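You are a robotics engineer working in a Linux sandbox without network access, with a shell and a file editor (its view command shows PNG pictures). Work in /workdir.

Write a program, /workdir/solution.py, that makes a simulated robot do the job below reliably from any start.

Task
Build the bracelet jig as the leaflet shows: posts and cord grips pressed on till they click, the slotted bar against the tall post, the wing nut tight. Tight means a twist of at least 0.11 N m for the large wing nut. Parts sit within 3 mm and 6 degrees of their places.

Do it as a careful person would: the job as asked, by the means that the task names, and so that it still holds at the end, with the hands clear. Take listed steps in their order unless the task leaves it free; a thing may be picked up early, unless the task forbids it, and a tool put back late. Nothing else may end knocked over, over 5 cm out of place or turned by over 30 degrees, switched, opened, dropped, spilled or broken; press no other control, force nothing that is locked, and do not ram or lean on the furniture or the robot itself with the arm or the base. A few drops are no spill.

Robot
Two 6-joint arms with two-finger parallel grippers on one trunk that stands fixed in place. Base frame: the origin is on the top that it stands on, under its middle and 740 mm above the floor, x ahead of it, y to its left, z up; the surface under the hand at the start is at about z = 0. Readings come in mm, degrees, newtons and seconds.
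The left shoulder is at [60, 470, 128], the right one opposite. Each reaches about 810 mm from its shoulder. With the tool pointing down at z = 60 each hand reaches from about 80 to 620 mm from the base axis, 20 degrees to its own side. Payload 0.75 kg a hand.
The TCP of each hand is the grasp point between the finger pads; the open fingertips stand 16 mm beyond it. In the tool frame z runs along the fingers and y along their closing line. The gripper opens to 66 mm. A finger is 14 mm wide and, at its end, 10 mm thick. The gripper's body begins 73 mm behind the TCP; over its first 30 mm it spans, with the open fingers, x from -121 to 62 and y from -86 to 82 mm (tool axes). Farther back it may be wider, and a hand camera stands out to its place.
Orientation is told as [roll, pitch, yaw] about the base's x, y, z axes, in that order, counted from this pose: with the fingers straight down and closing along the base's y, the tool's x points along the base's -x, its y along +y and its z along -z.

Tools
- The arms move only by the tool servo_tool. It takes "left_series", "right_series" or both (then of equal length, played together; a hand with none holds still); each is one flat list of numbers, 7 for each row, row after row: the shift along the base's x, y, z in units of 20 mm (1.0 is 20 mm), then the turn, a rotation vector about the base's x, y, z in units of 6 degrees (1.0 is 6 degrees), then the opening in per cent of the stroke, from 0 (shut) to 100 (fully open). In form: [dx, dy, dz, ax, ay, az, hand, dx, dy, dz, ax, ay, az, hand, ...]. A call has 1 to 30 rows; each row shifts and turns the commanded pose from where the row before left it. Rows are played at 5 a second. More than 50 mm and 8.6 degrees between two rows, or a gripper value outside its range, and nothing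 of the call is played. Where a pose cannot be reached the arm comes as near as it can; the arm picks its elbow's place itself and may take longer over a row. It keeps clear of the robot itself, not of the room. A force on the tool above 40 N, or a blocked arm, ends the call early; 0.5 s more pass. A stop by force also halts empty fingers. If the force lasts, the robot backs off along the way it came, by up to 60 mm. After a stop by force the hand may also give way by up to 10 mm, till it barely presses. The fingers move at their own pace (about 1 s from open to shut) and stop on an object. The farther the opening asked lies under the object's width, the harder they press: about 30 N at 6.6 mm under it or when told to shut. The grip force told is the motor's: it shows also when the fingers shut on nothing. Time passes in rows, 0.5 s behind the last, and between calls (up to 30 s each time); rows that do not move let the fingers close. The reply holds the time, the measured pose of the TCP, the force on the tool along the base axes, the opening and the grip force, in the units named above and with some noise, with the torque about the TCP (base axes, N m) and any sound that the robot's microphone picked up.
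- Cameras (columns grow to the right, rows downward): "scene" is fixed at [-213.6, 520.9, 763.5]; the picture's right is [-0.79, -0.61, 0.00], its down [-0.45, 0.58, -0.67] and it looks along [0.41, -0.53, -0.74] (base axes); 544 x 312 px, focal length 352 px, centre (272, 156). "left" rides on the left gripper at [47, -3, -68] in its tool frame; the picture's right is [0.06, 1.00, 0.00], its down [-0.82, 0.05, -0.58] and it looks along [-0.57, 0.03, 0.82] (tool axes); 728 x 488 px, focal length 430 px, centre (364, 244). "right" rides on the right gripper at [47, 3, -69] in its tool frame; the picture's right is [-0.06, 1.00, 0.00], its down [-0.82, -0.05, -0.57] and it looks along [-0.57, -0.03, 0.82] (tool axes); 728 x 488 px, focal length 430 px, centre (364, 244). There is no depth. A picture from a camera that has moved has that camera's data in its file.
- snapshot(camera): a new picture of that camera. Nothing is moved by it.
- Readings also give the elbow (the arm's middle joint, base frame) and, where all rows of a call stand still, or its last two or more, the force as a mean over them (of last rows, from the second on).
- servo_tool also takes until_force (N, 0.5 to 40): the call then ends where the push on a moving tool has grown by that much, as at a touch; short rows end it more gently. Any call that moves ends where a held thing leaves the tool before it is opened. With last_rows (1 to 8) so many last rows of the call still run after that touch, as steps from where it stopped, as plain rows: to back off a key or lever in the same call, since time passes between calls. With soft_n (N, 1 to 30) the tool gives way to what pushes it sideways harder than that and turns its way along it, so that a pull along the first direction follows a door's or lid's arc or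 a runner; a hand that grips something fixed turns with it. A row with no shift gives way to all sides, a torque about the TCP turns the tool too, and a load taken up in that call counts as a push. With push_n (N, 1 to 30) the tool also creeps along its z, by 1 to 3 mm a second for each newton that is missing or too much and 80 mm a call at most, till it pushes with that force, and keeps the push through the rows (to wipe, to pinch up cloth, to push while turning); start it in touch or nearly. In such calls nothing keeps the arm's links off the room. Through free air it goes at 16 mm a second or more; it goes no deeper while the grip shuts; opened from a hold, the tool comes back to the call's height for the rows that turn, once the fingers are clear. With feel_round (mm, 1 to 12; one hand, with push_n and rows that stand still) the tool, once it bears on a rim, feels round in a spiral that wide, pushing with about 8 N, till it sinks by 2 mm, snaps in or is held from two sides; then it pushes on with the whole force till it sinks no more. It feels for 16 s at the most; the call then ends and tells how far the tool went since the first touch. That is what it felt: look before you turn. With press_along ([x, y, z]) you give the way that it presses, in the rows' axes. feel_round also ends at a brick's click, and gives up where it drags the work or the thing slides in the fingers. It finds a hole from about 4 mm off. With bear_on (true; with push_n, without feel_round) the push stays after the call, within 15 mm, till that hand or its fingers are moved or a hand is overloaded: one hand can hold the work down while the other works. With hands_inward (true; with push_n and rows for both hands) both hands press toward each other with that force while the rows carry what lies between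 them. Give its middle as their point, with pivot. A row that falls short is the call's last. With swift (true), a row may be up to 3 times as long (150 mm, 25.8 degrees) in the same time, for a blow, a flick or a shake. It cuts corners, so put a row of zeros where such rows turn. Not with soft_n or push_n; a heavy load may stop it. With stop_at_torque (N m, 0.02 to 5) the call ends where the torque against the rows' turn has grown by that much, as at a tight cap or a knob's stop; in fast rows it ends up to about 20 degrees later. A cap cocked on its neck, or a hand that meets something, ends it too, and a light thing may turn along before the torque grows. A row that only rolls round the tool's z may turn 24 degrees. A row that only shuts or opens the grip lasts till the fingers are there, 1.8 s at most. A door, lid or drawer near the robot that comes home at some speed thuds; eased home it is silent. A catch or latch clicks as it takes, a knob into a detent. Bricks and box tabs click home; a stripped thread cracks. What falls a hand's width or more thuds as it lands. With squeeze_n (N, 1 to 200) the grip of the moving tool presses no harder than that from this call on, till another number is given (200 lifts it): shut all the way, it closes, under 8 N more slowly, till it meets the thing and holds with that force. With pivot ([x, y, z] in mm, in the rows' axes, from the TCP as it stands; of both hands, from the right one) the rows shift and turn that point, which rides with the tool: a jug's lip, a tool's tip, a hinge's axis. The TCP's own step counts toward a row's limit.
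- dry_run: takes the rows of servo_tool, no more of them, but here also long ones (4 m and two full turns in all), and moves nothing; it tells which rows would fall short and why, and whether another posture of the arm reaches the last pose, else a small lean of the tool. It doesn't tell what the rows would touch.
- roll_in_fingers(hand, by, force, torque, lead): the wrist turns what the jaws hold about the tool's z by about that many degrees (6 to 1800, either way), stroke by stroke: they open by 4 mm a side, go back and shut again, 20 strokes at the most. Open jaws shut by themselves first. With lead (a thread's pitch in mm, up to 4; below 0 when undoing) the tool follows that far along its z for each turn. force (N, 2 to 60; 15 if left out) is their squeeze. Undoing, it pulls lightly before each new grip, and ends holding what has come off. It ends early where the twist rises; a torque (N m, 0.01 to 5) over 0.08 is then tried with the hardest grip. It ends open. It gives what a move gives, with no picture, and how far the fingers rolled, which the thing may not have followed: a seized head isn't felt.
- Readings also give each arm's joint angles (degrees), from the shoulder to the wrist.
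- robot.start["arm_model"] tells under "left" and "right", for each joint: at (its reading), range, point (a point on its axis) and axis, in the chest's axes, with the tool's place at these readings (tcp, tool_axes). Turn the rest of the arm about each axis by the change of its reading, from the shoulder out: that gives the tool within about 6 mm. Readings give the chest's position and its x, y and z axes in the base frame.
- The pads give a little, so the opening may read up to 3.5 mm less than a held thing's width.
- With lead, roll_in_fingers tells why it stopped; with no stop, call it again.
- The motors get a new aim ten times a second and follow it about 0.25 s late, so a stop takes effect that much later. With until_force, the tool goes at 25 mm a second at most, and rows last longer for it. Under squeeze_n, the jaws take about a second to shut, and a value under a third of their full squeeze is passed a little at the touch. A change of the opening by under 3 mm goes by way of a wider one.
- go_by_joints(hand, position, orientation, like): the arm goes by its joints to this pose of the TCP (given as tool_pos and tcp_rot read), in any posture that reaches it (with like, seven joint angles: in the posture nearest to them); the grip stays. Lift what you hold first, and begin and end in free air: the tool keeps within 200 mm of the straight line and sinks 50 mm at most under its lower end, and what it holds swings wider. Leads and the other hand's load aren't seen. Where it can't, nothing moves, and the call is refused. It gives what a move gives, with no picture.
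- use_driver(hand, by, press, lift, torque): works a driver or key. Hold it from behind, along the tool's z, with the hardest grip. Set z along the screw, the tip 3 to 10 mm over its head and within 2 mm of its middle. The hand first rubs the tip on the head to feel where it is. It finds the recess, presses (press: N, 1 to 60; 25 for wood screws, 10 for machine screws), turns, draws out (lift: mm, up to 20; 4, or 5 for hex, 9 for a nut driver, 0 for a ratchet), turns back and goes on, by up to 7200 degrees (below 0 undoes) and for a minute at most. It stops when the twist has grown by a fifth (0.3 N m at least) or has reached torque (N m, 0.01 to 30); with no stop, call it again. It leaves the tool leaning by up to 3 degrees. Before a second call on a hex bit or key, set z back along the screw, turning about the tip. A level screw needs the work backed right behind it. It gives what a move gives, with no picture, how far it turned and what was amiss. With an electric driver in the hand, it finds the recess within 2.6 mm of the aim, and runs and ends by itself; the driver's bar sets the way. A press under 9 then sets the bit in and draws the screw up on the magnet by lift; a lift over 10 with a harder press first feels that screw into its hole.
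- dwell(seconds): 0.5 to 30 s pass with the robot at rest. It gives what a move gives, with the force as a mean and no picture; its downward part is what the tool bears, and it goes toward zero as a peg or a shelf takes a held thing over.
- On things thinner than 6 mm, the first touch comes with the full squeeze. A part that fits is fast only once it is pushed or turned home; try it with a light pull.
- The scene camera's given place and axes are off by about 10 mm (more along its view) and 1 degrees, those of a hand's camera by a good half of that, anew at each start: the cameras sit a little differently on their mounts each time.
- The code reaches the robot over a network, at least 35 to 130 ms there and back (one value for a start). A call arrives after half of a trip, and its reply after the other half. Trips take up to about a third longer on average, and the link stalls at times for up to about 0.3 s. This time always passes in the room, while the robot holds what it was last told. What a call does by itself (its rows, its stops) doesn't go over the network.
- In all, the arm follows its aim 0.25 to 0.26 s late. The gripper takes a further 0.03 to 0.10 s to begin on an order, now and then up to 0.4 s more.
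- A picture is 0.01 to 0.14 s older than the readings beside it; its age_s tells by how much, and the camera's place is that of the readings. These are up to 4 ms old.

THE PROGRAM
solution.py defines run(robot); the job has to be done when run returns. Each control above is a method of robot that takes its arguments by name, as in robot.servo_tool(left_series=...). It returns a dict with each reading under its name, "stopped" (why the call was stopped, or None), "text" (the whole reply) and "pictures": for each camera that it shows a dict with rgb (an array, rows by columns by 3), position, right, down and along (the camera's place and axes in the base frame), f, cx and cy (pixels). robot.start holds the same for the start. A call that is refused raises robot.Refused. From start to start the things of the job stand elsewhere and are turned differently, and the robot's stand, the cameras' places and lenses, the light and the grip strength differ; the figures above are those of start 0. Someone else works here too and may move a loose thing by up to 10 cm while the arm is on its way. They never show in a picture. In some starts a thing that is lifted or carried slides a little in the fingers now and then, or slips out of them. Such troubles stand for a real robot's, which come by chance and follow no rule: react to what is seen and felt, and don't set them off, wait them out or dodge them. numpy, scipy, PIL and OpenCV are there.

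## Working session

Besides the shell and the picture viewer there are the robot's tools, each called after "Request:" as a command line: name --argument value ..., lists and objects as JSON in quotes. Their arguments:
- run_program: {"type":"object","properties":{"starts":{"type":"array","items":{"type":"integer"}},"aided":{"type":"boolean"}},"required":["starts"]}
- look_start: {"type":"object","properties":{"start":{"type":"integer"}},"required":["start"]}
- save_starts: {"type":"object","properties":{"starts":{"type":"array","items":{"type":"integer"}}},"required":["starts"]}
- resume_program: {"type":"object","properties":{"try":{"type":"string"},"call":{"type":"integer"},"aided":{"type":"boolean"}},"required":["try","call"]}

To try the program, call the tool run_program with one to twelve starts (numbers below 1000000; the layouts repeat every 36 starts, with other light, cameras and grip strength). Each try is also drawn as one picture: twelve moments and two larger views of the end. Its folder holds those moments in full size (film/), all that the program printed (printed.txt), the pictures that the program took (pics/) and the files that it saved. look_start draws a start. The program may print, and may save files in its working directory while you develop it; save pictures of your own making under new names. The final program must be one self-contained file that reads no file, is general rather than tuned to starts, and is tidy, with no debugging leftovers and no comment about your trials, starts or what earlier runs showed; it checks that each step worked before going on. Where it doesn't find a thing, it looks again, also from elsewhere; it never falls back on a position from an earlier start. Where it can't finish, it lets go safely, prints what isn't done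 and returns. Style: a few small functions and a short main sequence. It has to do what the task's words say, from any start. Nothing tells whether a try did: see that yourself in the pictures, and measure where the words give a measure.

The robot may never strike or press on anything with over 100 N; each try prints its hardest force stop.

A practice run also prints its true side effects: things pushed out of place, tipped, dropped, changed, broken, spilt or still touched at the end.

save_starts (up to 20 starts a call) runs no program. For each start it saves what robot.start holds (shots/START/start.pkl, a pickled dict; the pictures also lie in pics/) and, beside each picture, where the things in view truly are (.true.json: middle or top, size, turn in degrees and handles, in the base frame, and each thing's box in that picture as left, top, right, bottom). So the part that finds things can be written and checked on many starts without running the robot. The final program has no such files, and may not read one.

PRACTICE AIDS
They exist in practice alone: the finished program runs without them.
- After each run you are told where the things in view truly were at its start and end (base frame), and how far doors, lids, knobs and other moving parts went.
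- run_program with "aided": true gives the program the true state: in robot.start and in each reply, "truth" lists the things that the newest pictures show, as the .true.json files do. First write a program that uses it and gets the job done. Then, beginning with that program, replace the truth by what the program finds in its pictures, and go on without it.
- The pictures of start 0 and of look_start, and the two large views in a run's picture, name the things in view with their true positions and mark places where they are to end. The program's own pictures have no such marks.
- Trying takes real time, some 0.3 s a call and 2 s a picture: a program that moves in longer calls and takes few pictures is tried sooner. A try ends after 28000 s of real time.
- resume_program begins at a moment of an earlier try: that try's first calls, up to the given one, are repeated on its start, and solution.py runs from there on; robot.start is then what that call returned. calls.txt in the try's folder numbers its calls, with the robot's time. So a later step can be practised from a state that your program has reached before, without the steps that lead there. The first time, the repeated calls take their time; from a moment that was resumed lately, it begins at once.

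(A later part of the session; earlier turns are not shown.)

```bash
cd /workdir/dev; ls; wc -l src/*.py; cat src/a_shapes.py src/b_parts.py src/c_view.py
```

```text
an1.py
an10.py
an11.py
an12.py
an13.py
an2.py
an3.py
an4.py
an5.py
an6.py
an7.py
an8.py
an9.py
build.py
cal_finger.py
cal_parts.py
cov.py
crop.py
dv.py
e1.py
ed.py
exp1.py
exp2.py
exp3.py
exp4.py
hooks.py
kin.py
lay.py
lib0.py
m.png
m2.png
m3.png
mont.py
names.py
o1.txt
o2.txt
obs0.pkl
obs14.pkl
obs4.pkl
old
om.py
ov.py
ov0.png
ov1.png
ov2.png
oz.py
src
sv.py
t1.py
t_008_right.png
t_022_right.png
t_027_right.png
t_find.py
t_l2.py
t_leaf.py
t_nut.py
t_plan.py
t_show.py
t_sp.py
t_tint.py
t_v.py
te.py
tf.sh
tg.py
tr.sh
ts.sh
x_drop.py
  139 src/a_shapes.py
   70 src/b_parts.py
  156 src/c_view.py
   79 src/d_search.py
   65 src/e_reach.py
  116 src/f_arm.py
  214 src/g_world.py
  183 src/h_plan.py
  174 src/i_steps.py
  310 src/j_fit.py
 1506 total
import collections
import functools
import itertools
import re

import cv2
import numpy as np
from scipy.linalg import block_diag
from scipy.optimize import differential_evolution
from scipy.spatial import ConvexHull
from scipy.spatial.transform import Rotation

TABLE, WOOD, BEECH, RED, GREEN, RED_BAND, GREEN_BAND, DARK, STEEL, FINGER = range(10)


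def pose(at=(0, 0, 0), turn=(0, 0, 0)):
    """4x4 pose from a place and a rotation vector in degrees."""
    m = np.eye(4)
    m[:3, :3] = cv2.Rodrigues(np.radians(turn, dtype=float))[0]
    m[:3, 3] = at
    return m


def flat(x, y, z=0, yaw=0):
    return pose((x, y, z), (0, 0, yaw))


def inv(m):
    return np.linalg.inv(m)


def apply(m, points):
    return np.asarray(points, float) @ m[:3, :3].T + m[:3, 3]


def turn_of(m):
    return Rotation.from_matrix(m[:3, :3]).as_rotvec(degrees=True)


def yaw_of(m):
    return np.degrees(np.arctan2(m[1, 0] - m[0, 1], m[0, 0] + m[1, 1]))


def tilt_of(m):
    return np.degrees(np.arccos(np.clip(m[..., 2, 2], -1, 1)))


def spun(m, yaw):
    """The pose turned about the upright through its own origin."""
    return flat(*m[:3, 3], yaw) @ pose(-m[:3, 3]) @ m


def nudge(m, x):
    return m @ pose(x[:3], x[3:])


def gap(a, b):
    """Shift (mm) and turn (degrees) from pose a to pose b, in a's axes."""
    d = inv(a) @ b
    return np.r_[d[:3, 3], turn_of(d)]


def line(start, goal, pace=25, turn=6):
    step = gap(start, goal)
    count = int(max(np.linalg.norm(step[:3]) / pace, np.linalg.norm(step[3:]) / turn)) + 1
    return [nudge(start, step * (k + 1) / count) for k in range(count)]


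def carried(m):
    """Maps a small nudge in the frame m to the same motion told in m's parent frame."""
    r = m[:3, :3]
    return np.block([[r, np.radians(np.cross(m[:3, 3], r.T).T)], [0 * r, r]])


def spread(*sigmas):
    return np.diag(np.square(np.array(sigmas, float)))


def unit(v):
    return v / (np.linalg.norm(v, axis=-1, keepdims=True) + 1e-12)


def box(xs, ys, zs):
    return np.array(list(itertools.product(xs, ys, zs)), float)


def rod(x, y, *rings):
    """A round solid about an upright axis, from (radius, height) rings."""
    a = np.radians(np.arange(0, 360, 18))
    return np.vstack([np.c_[x + r * np.cos(a), y + r * np.sin(a), z + 0 * a] for r, z in rings])


def planes_of(points):
    return np.unique(ConvexHull(points).equations.round(5), axis=0)


class Shape:
    """A union of convex solids, each (material, corner points), with points sampled along its edges."""

    def __init__(self, *solids, step=2.0, hulls=None):
        self.solids = solids
        corners = np.vstack([points for _, points in solids])
        self.hulls = hulls or [planes_of(box(*np.c_[corners.min(0), corners.max(0)]))]
        self.planes, rows = [], []
        for material, points in solids:
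            hull = ConvexHull(points)
            self.planes.append(planes_of(points))
            for i, k in np.argwhere(hull.neighbors > np.arange(len(hull.neighbors))[:, None]):
                n1, n2 = hull.equations[[i, hull.neighbors[i, k]], :3]
                a, b = points[np.delete(hull.simplices[i], k)]
                if n1 @ n2 < 0.9995:
                    count = max(1, round(np.linalg.norm(b - a) / step))
                    rows += [[*(a + (b - a) * (j + 0.5) / count), *(b - a) / count, *n1, *n2, material]
                             for j in range(count)]
        rows = np.array(rows)
        p, n1, n2 = rows[:, :3], rows[:, 6:9], rows[:, 9:12]
        side1, side2, both = (self.holds(p + 0.05 * n) for n in (n1 - n2, n2 - n1, n1 + n2))
        rows = rows[~(side1 & side2) & (both | ~(side1 | side2))]
        self.point, self.along, self.n1, self.n2 = np.split(rows[:, :12], 4, axis=1)
        self.material = rows[:, 12].astype(int)

    def holds(self, points):
        return np.any([(points @ q[:, :3].T + q[:, 3]).max(1) < 0 for q in self.planes], axis=0)


def cast(bodies, rays):
    """Depth, material and normal of what each ray from the camera meets first; bodies are (shape, pose in camera)."""
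    depth, material, normal = np.full(len(rays), np.inf), np.full(len(rays), TABLE), np.zeros((len(rays), 3))
    for shape, m in bodies:
        origin, local = inv(m)[:3, 3], rays @ m[:3, :3]
        for (kind, _), q in zip(shape.solids, shape.planes):
            slope = local @ q[:, :3].T + 1e-12
            t = -(q[:, :3] @ origin + q[:, 3]) / slope
            entry = np.where(slope < 0, t, -np.inf)
            near = entry.max(1)
            hit = (near < np.where(slope > 0, t, np.inf).min(1)) & (near > 0) & (near < depth)
            depth[hit], material[hit] = near[hit], kind
            normal[hit] = q[entry[hit].argmax(1), :3] @ m[:3, :3].T
    return depth, material, normal


def dowels(x, y, z):
    return [(BEECH, rod(x, side * y, (4.1, z - 1), (4.1, z + 10), (2.6, z + 12))) for side in (-1, 1)]


def pin(x, top):
    return STEEL, rod(x, 0, (2.85, 29), (2.85, top - 1), (2.05, top))


def post(height, band):
    block = np.vstack([box((-9, 9), (-21, 21), (0, height - 2.1)), box((-7.7, 7.7), (-19.7, 19.7), [height])])
    return Shape((WOOD, block), (band, box((-9.15, 9.15), (-21.15, 21.15), (height - 29.1, height - 19.1))))


def cord_grip(colour):
    profile = (0.7, 14.4), (24.5, 14.4), (24.5, 17.5), (14.5, 23.3), (10.5, 24.3), (4, 24.3)
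    hump = np.array([(x, y, z) for x in (-12.2, 12.2) for y, z in profile])
    return Shape((colour, box((-12.2, 12.2), (-24.5, 24.5), (0, 14.4))), (colour, hump), (colour, hump * [1, -1, 1]))


def wing_nut():
    profile = (4, 3), (8.9, 3), (16.4, 10.5), (16, 14), (11.6, 16.3), (4, 8.8)
    wing = np.array([(x, y, z) for y in (-1.3, 1.3) for x, z in profile])
    return Shape((STEEL, rod(0, 0, (6.8, 0), (5.3, 9.5))), (STEEL, wing), (STEEL, wing * [-1, 1, 1]),
                 (STEEL, rod(0, 0, (3.25, 9), (3.25, 9.55))), step=1.0)


@functools.cache
def fingers(opening):
    finger = np.vstack([box((-1.2, 8.8), (0, 1.4), [16]), box((-28.4, 22), (7.5, 34), [-56])]) + [0, opening / 2, 0]
    return Shape((FINGER, finger), (FINGER, finger * [1, -1, 1]), step=3.0)


SHAPES = {
    "base": Shape((WOOD, box((-104, 104), (-20.9, 20.9), (19.2, 29.8))),
                  *[(WOOD, box((end * 86, end * 104), (-20.9, 20.9), (0, 19.2))) for end in (-1, 1)],
                  *dowels(-95, 12.45, 29.8), pin(4, 40), pin(42, 53.7)),
    "tall post": post(58, RED_BAND),
    "bar": Shape(*[(WOOD, box((-95, 95), (side * 3.45, side * 20.9), (0.5, 10.8))) for side in (-1, 1)],
                 *[(WOOD, box(end, (-3.45, 3.45), (0.5, 10.8))) for end in ((-95, -79.6), (36.7, 95))],
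                 *dowels(86, 9, 10.8)),
    "washer": Shape((DARK, rod(0, 0, (11, 0), (11, 3))), (BEECH, rod(0, 0, (3.4, 2), (3.4, 3.05)))),
    "wing nut": wing_nut(),
    "short post": post(47, GREEN_BAND),
    "red grip": cord_grip(RED),
    "green grip": cord_grip(GREEN),
    "rest": Shape((BEECH, box((-50, 50), (-22, 22), (0, 7)))),
    "leaflet": Shape((WOOD, np.vstack([box((-210, 210), (-96, 96), [0]), box((-210, 210), (38, 44), [265])])), step=10),
    "robot": Shape((DARK, rod(0, 0, (44, 0), (44, 40))), (DARK, rod(0, 0, (34, 40), (34, 110))),
                   (DARK, np.vstack([rod(0, 0, (26, 110)), rod(-150, 0, (30, 570))])),
                   *[(DARK, rod(60, y, (r, 0), (r, top))) for y in (-470, 470) for r, top in ((108, 18), (76, 150))], step=20),
}
for each in ("base", "bar", "rest", "leaflet", "robot"):
    SHAPES[each].hulls = list(SHAPES[each].planes)
SHAPES["rest"].hulls += [planes_of(box((end * 21, end * 33), (-20, 20), (0, 15.7))) for end in (-1, 1)]


def resting(name, turn, height=0):
    """The pose in which a part, turned so, rests at this height with its middle over the origin."""
    m = pose(turn=turn)
    points = apply(m, SHAPES[name].point)
    return pose((0, 0, height - points[:, 2].min()) - points.mean(0) * [1, 1, 0] * any(turn)) @ m


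TIPPED = (0, 90, 0), (90, 0, 0), (180, 0, 0)
LIES = {name: [np.eye(4)] + [resting(name, turn) for turn in TIPPED] for name in SHAPES if "post" in name or "grip" in name}
LIES |= {"base": [np.eye(4), resting("base", (90, 0, 0)), resting("base", (-90, 0, 0))], "rest": [np.eye(4)],
         "bar": [np.eye(4), resting("bar", (90, 0, 0)), resting("bar", (-90, 0, 0))],
         "washer": [flat(0, 0, height) for height in (15.7, 0, 7)], "wing nut": [np.eye(4), resting("wing nut", (101, 0, 0))]}


def ramp(x, lo, hi):
    return np.clip((x - lo) / (hi - lo), 0, 1)


def bluest(picture):
    """The table's colour: it is the bluest thing in sight."""
    pixels = picture["rgb"][::4, ::4].reshape(-1, 3).astype(float)
    pixels = pixels[pixels.min(1) > 60]
    blue = pixels[:, 2] / pixels[:, 0]
    return np.median(pixels[blue >= np.quantile(blue, 0.9) * 0.96], axis=0)


def told_pose(picture):
    m = pose(picture["position"])
    m[:3, :3] = Rotation.from_matrix(np.c_[picture["right"], picture["down"], picture["along"]]).as_matrix()
    return m


class View:
    """One picture of a hand's camera, with how well each pixel's colour fits each material."""

    def __init__(self, arm, joints, picture):
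        self.arm, self.joints, self.held, self.fingers = arm, joints, arm.held, fingers(round(arm.width))
        self.rgb, self.table_colour = picture["rgb"].astype(np.float32), arm.table_colour
        self.f, self.centre = picture["f"], np.array([picture["cx"], picture["cy"]]) - 0.5
        r, g, b = cv2.split(np.log((cv2.GaussianBlur(self.rgb, (0, 0), 0.6) + 6) / (self.table_colour + 6)))
        warm, pink, light = r - b, r - g, (r + g + b) / 3
        grey = ramp(light, -0.3, -0.55) * ramp(warm, 0.03, 0.12) * ramp(warm, 0.42, 0.3)
        dark = np.maximum(grey, ramp(light, -0.65, -1.0) * ramp(warm, 0.55, 0.4)) * ramp(np.abs(pink), 0.45, 0.3)
        red, green = ramp(pink - 0.5 * (g - b), 0.4, 0.65), ramp(g - np.maximum(r, b), 0.15, 0.35)
        glaring = ramp(self.rgb[..., 0], 238, 250) * ramp(self.rgb[..., 2], 253, 246) * ramp(g - b, 0.05, 0.12)
        wood = np.maximum(ramp(warm, 0.18, 0.34), glaring) * (1 - dark) * (1 - red) * (1 - green)
        table = np.clip(1 - wood - dark - red - green, 0, 1)
        bands = ramp(pink, 0.27, 0.45), ramp(pink, 0.13, 0.03) * ramp(g - b, 0.08, 0.16)
        self.paper, self.black = warm > 0.11, (light < -1) & (np.abs(warm) < 0.45) & (np.abs(pink) < 0.3)
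        self.fits = np.dstack([table, wood, wood, red, green, *bands, dark, 1 - red - green, dark]).astype(np.float32)

    def camera(self):
        return self.arm.camera(self.joints)

    def project(self, p):
        return p[..., :2] / np.maximum(p[..., 2:], 1) * self.f + self.centre

    def rays(self, uv):
        return np.c_[(uv - self.centre) / self.f, np.ones(len(uv))]

    def ground(self, uv, height):
        """Where the pixels' rays meet a level plane."""
        camera = self.camera()
        rays = self.rays(uv) @ camera[:3, :3].T
        return camera[:2, 3] + rays[:, :2] * (camera[2, 3] - height) / np.maximum(-rays[:, 2:], 0.01)

    def inside(self, uv, margin=2):
        return ((uv > margin) & (uv < np.array(self.rgb.shape[1::-1]) - 1 - margin)).all(-1)

    def mask(self, bodies, margin):
        """1 where the bodies (shape, pose in the camera's frame) cover the picture."""
        image = np.zeros(self.rgb.shape[:2], np.float32)
        for shape, m in bodies:
            for _, corners in shape.solids:
                corners = apply(m, corners)
                if corners[:, 2].min() > 1:
                    cv2.fillConvexPoly(image, cv2.convexHull(self.project(corners).round().astype(np.int32)), 1)
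        return cv2.dilate(image, np.ones((2 * margin + 1, 2 * margin + 1)))

    def inland(self):
        """How many pixels away the table's colour is."""
        return cv2.distanceTransform((self.fits[..., TABLE] < 0.5).astype(np.uint8), cv2.DIST_L2, 3)

    def colour_of(self, shape):
        """How much each pixel looks like the shape; bare steel is told by its small lights and shades."""
        materials = set(shape.material)
        if materials != {STEEL}:
            return np.minimum(self.fits[..., list(materials - {STEEL, BEECH} or materials)].sum(2), 1)
        grey = cv2.GaussianBlur(np.log(self.rgb.mean(2) + 30), (0, 0), 0.8)
        speckle = ramp(np.sqrt(np.abs(cv2.cornerMinEigenVal(grey, 7))), 0.012, 0.04)
        return speckle.astype(np.float32) * self.fits[..., STEEL] * (self.inland() < 12)


def sample(image, uv):
    uv = uv.astype(np.float32)
    return cv2.remap(image, uv[..., 0], uv[..., 1], cv2.INTER_LINEAR, borderMode=cv2.BORDER_REPLICATE)


def visible_edges(view, shape, m, others):
    """The shape's edge points that the camera sees: index, pixel, pixel step along the edge, material on each side."""
    p = apply(m, shape.point)
    front1, front2 = (((n @ m[:3, :3].T) * p).sum(1) < 0 for n in (shape.n1, shape.n2))
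    sharp = (shape.n1 * shape.n2).sum(1) < 0.88
    uv = view.project(p)
    i = np.flatnonzero(((front1 != front2) | (front1 & sharp)) & view.inside(uv) & (p[:, 2] > 20))
    step = view.project(p[i] + shape.along[i] @ m[:3, :3].T) - uv[i]
    across = unit(step[:, ::-1] * [1, -1])
    seen = cast([(shape, m), *others], view.rays(np.vstack([uv[i], uv[i] - 1.5 * across, uv[i] + 1.5 * across])))
    depth, material, normal = (np.split(a, 3) for a in seen)
    alike = (material[1] == material[2]) & (((normal[1] * normal[2]).sum(1) > 0.9) | (material[1] == FINGER))
    keep = (depth[0] > p[i, 2] - 0.5) & (np.minimum(depth[1], depth[2]) > p[i, 2] * 0.9) & ~alike
    return i[keep], uv[i][keep], step[keep], np.c_[material[1], material[2]][keep]


def edge_strength(view, uv, step, sides, reach):
    """For each edge point, how much the picture looks like that edge at each pixel offset across it."""
    across = unit(step[:, ::-1] * [1, -1])
    line = uv[:, None] + np.arange(-reach - 2, reach + 3)[:, None] * across[:, None]
    colour = sum(sample(view.rgb, line + k * step[:, None]) for k in (-0.4, -0.2, 0, 0.2, 0.4)) / 5
    slope = np.linalg.norm(colour[:, 3:-1] - colour[:, 1:-3], axis=2)
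    slope /= np.sqrt(colour[:, 2:-2].mean(2) + 20) * 0.12 * np.sqrt(view.table_colour.mean() / 170)
    u, v = np.clip(line.round().astype(int), 0, np.array(view.rgb.shape[1::-1]) - 1).transpose(2, 0, 1)
    near, far = (view.fits[v, u, sides[:, k, None]] for k in (0, 1))
    tinted = (sides != STEEL).all(1)[:, None]
    near, far = (np.where((sides[:, k, None] == TABLE) & tinted, 1 - other, own)
                 for k, own, other in ((0, near, far), (1, far, near)))
    return slope / (slope + 30) * (0.1 + near[:, :-4] * far[:, 4:]) * view.inside(line[:, 2:-2], 0), across


def peaks(strength):
    """Offsets (to a fraction of a pixel) and heights of the local maxima in each row."""
    a, b, c = strength[:, :-2], strength[:, 1:-1], strength[:, 2:]
    top = (b > a) & (b >= c)
    offset = np.arange(b.shape[1]) - b.shape[1] // 2 + top * 0.5 * (a - c) / np.minimum(a - 2 * b + c, -1e-9)
    return offset, b * top


def pixel_rates(view, m, points, across):
    """How far each point moves across its edge in the picture for each of the six ways to nudge the pose."""
    p = apply(m, points)
    way = view.f / p[:, 2:] * np.c_[across, -(across * p[:, :2]).sum(1) / p[:, 2]] @ m[:3, :3]
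    return np.c_[way, np.radians(np.cross(points, way))]


def fit(view, shape, m, prior, doubt, others=(), reaches=(14, 7, 4)):
    """Moves the pose m (in the camera's frame) till the shape's edges lie on the picture's.

    doubt is the covariance of the prior pose. Gives the pose, the share of edge points that found an edge,
    and the information that the picture holds about the pose.
    """
    stiff = inv(doubt)
    for reach in reaches:
        i, uv, step, sides = visible_edges(view, shape, m, others)
        if len(i) < 8:
            return m, 0.0, 0 * stiff
        strength, across = edge_strength(view, uv, step, sides, reach)
        offset, height = peaks(strength)
        length = np.minimum(np.linalg.norm(step, axis=1), 8) / 25
        for width in np.geomspace(reach / 2, max(reach / 6, 0.7), 5):
            miss = offset - ((view.project(apply(m, shape.point[i])) - uv) * across).sum(1)[:, None]
            odds = height ** 2 * np.exp(-0.5 * (miss / width) ** 2)
            found = odds.sum(1) / (odds.sum(1) + 0.01)
            pull = (odds * miss).sum(1) / (odds.sum(1) + 1e-9)
            rates = pixel_rates(view, m, shape.point[i], across)
            weighted = rates.T * (length * found / min(width, 1.5) ** 2)
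            sure = weighted @ rates
            m = nudge(m, np.linalg.solve(sure + stiff, weighted @ pull - stiff @ gap(prior, m)))
    return m, float(np.average(found, weights=length)), sure
```

```bash
cd /workdir/dev; cat src/d_search.py src/e_reach.py src/f_arm.py
```

```text
def outline_contrast(view, own, hidden, shape, lie, places, width):
    """For many places (x, y, yaw) at once: how much more the part's colour shows inside its outline than outside."""
    size = np.linalg.norm(shape.along, axis=1)
    i = np.searchsorted(np.cumsum(size), np.linspace(0.002, 0.998, 130) * size.sum())
    point, n1, n2 = apply(lie, shape.point[i]), shape.n1[i] @ lie[:3, :3].T, shape.n2[i] @ lie[:3, :3].T
    m = np.tile(np.eye(4), (len(places), 1, 1))
    c, s = np.cos(np.radians(places[:, 2])), np.sin(np.radians(places[:, 2]))
    m[:, 0, 0], m[:, 0, 1], m[:, 1, 0], m[:, 1, 1], m[:, :2, 3] = c, -s, s, c, places[:, :2]
    m = inv(view.camera()) @ m
    eyes = -np.einsum("hji,hj->hi", m[:, :3, :3], m[:, :3, 3])
    outline = (eyes @ n1.T > (point * n1).sum(1)) != (eyes @ n2.T > (point * n2).sum(1))
    m, shown, value = m[:, :3].astype(np.float32), outline.astype(np.float32), 0
    for sign in (1, -1):
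        probe = np.c_[point - sign * width * unit(n1 + n2), np.ones(len(i))].astype(np.float32)
        uv = view.project((m @ probe.T).transpose(0, 2, 1))
        shown *= view.inside(uv) * (1 - sample(hidden, uv))
        value = value + sign * sample(own, uv)
    return (value * shown).sum(1) / (0.7 * shown.sum(1) + 0.3 * outline.sum(1))


def search(maps, shape, lie, places, keep):
    """The best few (score, pose) for a part that rests in a given way, starting from seed places (x, y, yaw).

    maps holds, for each view to be used: the view, where it shows the part's colour, and where it is hidden.
    """
    rng = np.random.default_rng(0)
    extent = np.ptp(shape.point, axis=0).max()
    width = min(7, extent / 8)
    for count in (40, 20, 10, keep):
        score = sum(outline_contrast(*each, shape, lie, places, width) for each in maps)
        best = []
        for _ in range(count):
            best.append((score.max(), *places[score.argmax()]))
            d = places - best[-1][1:]
            apart = np.hypot(np.hypot(d[:, 0], d[:, 1]), np.radians((d[:, 2] + 90) % 180 - 90) * extent / 2)
            score[apart < (1.5 * width if count > keep else extent / 4)] = -1
        places = np.array(best)[:, 1:]
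        jitter = rng.normal(size=(400 // count, count, 3)) * width * [0.8, 0.8, 100 / extent]
        places, width = np.vstack([places, *(places + jitter)]), max(width * 0.7, 2)
    return [(score, flat(x, y, 0, yaw) @ lie) for score, x, y, yaw in best]


def seed_places(view, own, hidden, height, extent):
    """Places (x, y, yaw) under the pixels that have a part's colour and lie near the table's colour."""
    v, u = np.nonzero(((own > 0.5) & (hidden < 0.5) & (view.inland() < 45))[::2, ::2])
    ground = view.ground(2.0 * np.c_[u, v], height)
    ground = ground[np.abs(ground).max(1) < 520]
    ground = ground[np.unique(ground // min(10, extent / 7) @ [1, 1000], return_index=True)[1]]
    ground = ground[::len(ground) // 900 + 1]
    yaws = np.arange(0, 180, 15 if extent > 80 else 30)
    return np.c_[np.repeat(ground, len(yaws), 0), np.tile(yaws, len(ground))]


def lone_specks(view, own, hidden, height):
    """The two (score, place) where a small speckled patch best stands alone on the table."""
    own, clutter = own * (1 - hidden), np.maximum(own, 1 - view.fits[..., TABLE]) * (1 - hidden)
    lone, found = cv2.GaussianBlur(own, (0, 0), 9) - 2 * cv2.blur(clutter, (91, 91)), []
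    for _ in range(2):
        _, score, _, pixel = cv2.minMaxLoc(lone)
        found.append((score, flat(*view.ground(np.array([pixel]), height)[0])))
        cv2.circle(lone, pixel, 40, -1, -1)
    return found


def agreement(view, shape, m, others):
    """How well the picture's colours match the part's (the worst of its materials), and how much of it shows."""
    uv = np.clip(view.project(apply(m, shape.point)), -100, 2 * view.centre + 100)
    grid = np.stack(np.meshgrid(*np.linspace(uv.min(0), uv.max(0), 30).T), -1).reshape(-1, 2)
    depth, material, _ = cast([(shape, m)], view.rays(grid))
    grid, depth, material = (a[np.isfinite(depth)] for a in (grid, depth, material))
    shown = view.inside(grid) & (cast(others, view.rays(grid))[0] > depth)
    if len(grid):
        shown &= (material == DARK) | (sample(view.black.astype(np.float32), grid[None])[0] < 0.5)
    u, v = grid[shown].round().astype(int).T
    match = view.fits[v, u, material[shown]]
    scores = [match[material[shown] == k].mean() for k in set(material[shown]) if (material[shown] == k).sum() > 12]
    return min(scores, default=0), shown.sum() / max(len(shown), 1)


DOWN = np.diag([-1.0, 1, -1, 1])
SIDES = {"left": 1, "right": -1}
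LINKS = [(0, 0, 0), (0, 0, 0), (60, 0, 300), (300, 0, 0), (0, 0, 0), (0, 0, 0)]
AXES = np.eye(3)[[2, 1, 1, 0, 1, 0]]
WRIST = pose((199.7, 0, 0), (0, -90, 0)) @ DOWN
STIFFNESS = np.array([2.0, 3.6, 5.7, 1.2, 2.0, 1.2])
SAG = np.array([0, 1.3, 1.7, 5, 5, 0])
PINCH = (3, 0, 10)
LOW, HIGH = np.array([(-170, -98, -56, -100, 20, -167), (170, 64, 82, 100, 120, 167)])


def shoulder(side):
    return np.array([60, 470 * SIDES[side], 128.0])


def chain(side, joints):
    """The frames of the six joints and of the tool."""
    frames = [pose(shoulder(side))]
    for link, axis, angle in zip(LINKS, AXES, joints):
        frames.append(frames[-1] @ pose(link, axis * angle))
    return frames[1:] + [frames[-1] @ WRIST]


def joints_for(side, tools):
    """Joint angles, elbow up, for one tool pose or many; the arm is stretched where it cannot reach."""
    wrist = tools @ inv(WRIST)
    x, y, z = np.moveaxis(wrist[..., :3, 3] - shoulder(side), -1, 0)
    upper, fore, crook = np.hypot(60, 300), 300, np.arctan2(60, 300)
    span = np.minimum(np.sqrt(x * x + y * y + z * z), upper + fore - 0.01)
    swing = np.arctan2(y, x)
    lift = np.arctan2(np.hypot(x, y), z) - np.arccos((upper ** 2 + span ** 2 - fore ** 2) / (2 * upper * span)) - crook
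    bend = np.pi / 2 - np.arccos((upper ** 2 + fore ** 2 - span ** 2) / (2 * upper * fore)) + crook
    w = Rotation.from_euler("ZY", np.stack([swing, lift + bend], -1)).inv().as_matrix() @ wrist[..., :3, :3]
    return np.degrees(np.stack([swing, lift, bend, np.arctan2(w[..., 1, 0], -w[..., 2, 0]),
                                np.arccos(np.clip(w[..., 0, 0], -1, 1)), np.arctan2(w[..., 0, 1], w[..., 0, 2])], -1))


def strain(side, tools, offsets=0):
    """How awkward tool poses are for an arm: 0 when easy, infinite beyond its reach."""
    joints = joints_for(side, tools) - offsets
    room = np.minimum(joints - LOW, HIGH - joints)
    cost = (np.maximum(1 - room / [10, 10, 30, 10, 15, 15], 0) ** 2) @ [1, 1, 3, 1, 1, 1]
    return np.where(room.min(-1) < 0, np.inf, cost)


def levers(side, joints, point=pose(PINCH)):
    """How a point of the tool moves (mm) for a degree of each joint."""
    *frames, tool = chain(side, joints)
    return np.radians([np.cross(f[:3, :3] @ axis, (tool @ point - f)[:3, 3]) for f, axis in zip(frames, AXES)])


def dead_band(side, joints):
    """How far each joint's aim can go either way before friction lets it follow (somewhat less, to be safe)."""
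    reach = np.hypot(*(chain(side, joints)[-1][:3, 3] - shoulder(side))[:2])
    return np.array([0.07, 0.0015 * reach, 0.27, 0.07, 0.17, 0.1])


def hand_spheres(opening):
    """Spheres (x, y, z, radius) in the tool's frame that cover the fingers and the gripper's body."""
    finger = np.array([(3.8, 3, 10, 6), (2.5, 6, -3, 10), (1, 10, -22, 16), (-2, 18, -46, 22)]) + [0, opening / 2, 0, 0]
    body = [(0, y, -100, 32) for y in (-56, -20, 20, 56)]
    body += [(44, 0, -82, 20), (-55, 0, -115, 28), (-92, 0, -108, 36), (0, 0, -150, 42), (0, 0, -205, 42)]
    return np.vstack([finger, finger * [1, -1, 1, 1], body])


class Trouble(Exception):
    """A step did not go as planned."""


class Arm:
    """One arm. Poses are true ones, in the base frame; the joints' offsets and the skew lead to them from the readings."""

    def __init__(self, robot, side):
        self.robot, self.side = robot, side
        self.opening, self.held, self.grip, self.origin, self.table_colour, self.clicks = 66, None, None, None, None, 0
        self.offsets, self.skew, self.slack, self.push = np.zeros(6), np.eye(4), np.zeros(6), 0
        self.note(robot.start)
        self.aim = self.aim_for(self.joints)
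        self.hand_eye = inv(told_pose(robot.start["pictures"][side])) @ chain(side, self.joints)[-1]

    def note(self, reply):
        self.reply, self.width = reply, reply[self.side + "_grip_width"]
        reading = pose(reply[self.side + "_tool_pos"])
        reading[:3, :3] = Rotation.from_euler("xyz", reply[self.side + "_tcp_rot"], degrees=True).as_matrix()
        self.joints = joints_for(self.side, reading @ DOWN)

    def tool(self, joints=None):
        return chain(self.side, (self.joints if joints is None else joints) + self.offsets)[-1] @ self.skew

    def camera(self, joints=None):
        return self.tool(joints) @ inv(self.hand_eye)

    def joints_at(self, tool):
        return joints_for(self.side, tool @ inv(self.skew)) - self.offsets

    def aim_for(self, joints):
        """Where the soft joints must be aimed to stand there against friction, their weight and the push."""
        return joints + self.slack - np.degrees(levers(self.side, joints)[:, 2]) * (self.push / STIFFNESS - SAG) / 1000

    def send(self, aims, **options):
        """Aims the joints at one set of angles after the other and lets them come to rest. False after a stop on torque."""
        knots = [chain(self.side, aim)[-1] for aim in [self.aim, *aims, *[aims[-1]] * 4]]
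        path = knots[:1] + [m for pair in zip(knots, knots[1:]) for m in line(*pair, 48, 8.4)]
        rows = [[*(b - a)[:3, 3] / 20, *turn_of(b @ inv(a)) / 6, self.opening / 0.66] for a, b in zip(path, path[1:])]
        for first in range(0, len(rows), 30):
            series = np.ravel(rows[first:first + 30]).tolist()
            self.note(self.robot.servo_tool(**{self.side + "_series": series}, **options))
            self.clicks += len(re.findall("heard.*(?:snap|click)", self.reply["text"]))
            if why := self.reply["stopped"] or "short by" in self.reply["text"] and "out of reach":
                self.push, self.slack = 0, np.zeros(6)
                self.aim = self.aim_for(self.joints)
                if "torque grew" in why:
                    return False
                raise Trouble(f"the {self.side} arm was stopped: {why}")
        self.aim = aims[-1]
        return True

    def play(self, tools):
        """Moves through these poses, one a row, and takes off any push on the way."""
        joints, aims = self.joints, []
        error = np.clip(self.aim - self.aim_for(joints), -0.8, 0.8)
        for tool, self.push in zip(tools, np.linspace(self.push, 0, len(tools) + 1)[1:]):
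            before, joints = joints, self.joints_at(tool)
            band = dead_band(self.side, joints)
            self.slack = np.clip(self.slack + 5 * (joints - before), -band, band)
            aims.append(self.aim_for(joints) + error)
        self.send(aims)

    def slide(self, goal, pace=20):
        """Moves in a straight line, at most pace mm a row."""
        self.play(line(self.tool(), goal, pace))

    def bear(self, push):
        """Pushes down on what is under the hand; with no push, the joints are left to stand by their friction."""
        self.push, self.slack = push, np.eye(6)[1] * dead_band(self.side, self.joints) * np.sign(push)
        self.send(np.linspace(self.aim, self.aim_for(self.joints), 4)[1:])

    def dip(self, depth):
        """Lowers the hand by the shoulder alone, so that the play of the other joints cannot lead it astray."""
        turn = np.eye(6)[1] * depth / -levers(self.side, self.joints)[1, 2]
        self.slack[1] = np.sign(depth) * dead_band(self.side, self.joints)[1]
        aim = np.where(turn, self.aim_for(self.joints + turn), self.aim)
        self.send(np.linspace(self.aim, aim, 6)[1:])

    def roll(self, angle, **options):
        """Turns the last joint alone."""
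        return self.send(self.aim + np.linspace(0, np.eye(6)[5] * angle, int(abs(angle) / 8) + 2)[1:], **options)

    def settle(self, goal, point=pose(PINCH), sideways=0.7, height=2.5):
        """Corrects till a point of the tool is near enough its goal; small misses are left to the lightest joints."""
        for _ in range(8):
            miss = ((goal - self.tool()) @ point)[:3, 3]
            if abs(miss[2]) > height or np.hypot(*miss[:2]) > 4 or np.abs(gap(self.tool(), goal)[3:]).max() > 1.3:
                self.slide(goal)
            elif np.hypot(*miss[:2]) > sideways:
                joints = self.joints.copy()
                joints[[0, 4]] += np.linalg.solve(levers(self.side, joints, point)[[0, 4], :2].T, miss[:2])
                self.play([self.tool(joints)])
            else:
                return

    def set_fingers(self, opening):
        self.opening = min(opening, 66)
        self.send([self.aim])

    def twist(self):
        return self.reply[self.side + "_torque"][2]

    def snapshot(self):
        return self.joints, self.robot.snapshot(camera=self.side)["pictures"][self.side]

    def find_fingers(self, view):
        """Learns how the camera sits on the gripper from where the fingers show in its picture."""
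        doubt = spread(8, 8, 8, 0.6, 0.6, 0.6)
        m, support, _ = fit(view, view.fingers, self.hand_eye, self.hand_eye, doubt, reaches=(60, 40, 25, 14, 7, 4))
        trace("fingers", self.side, support, gap(self.hand_eye, m))  #dev
        if support > 0.85:
            self.hand_eye = m
        return support > 0.85
```

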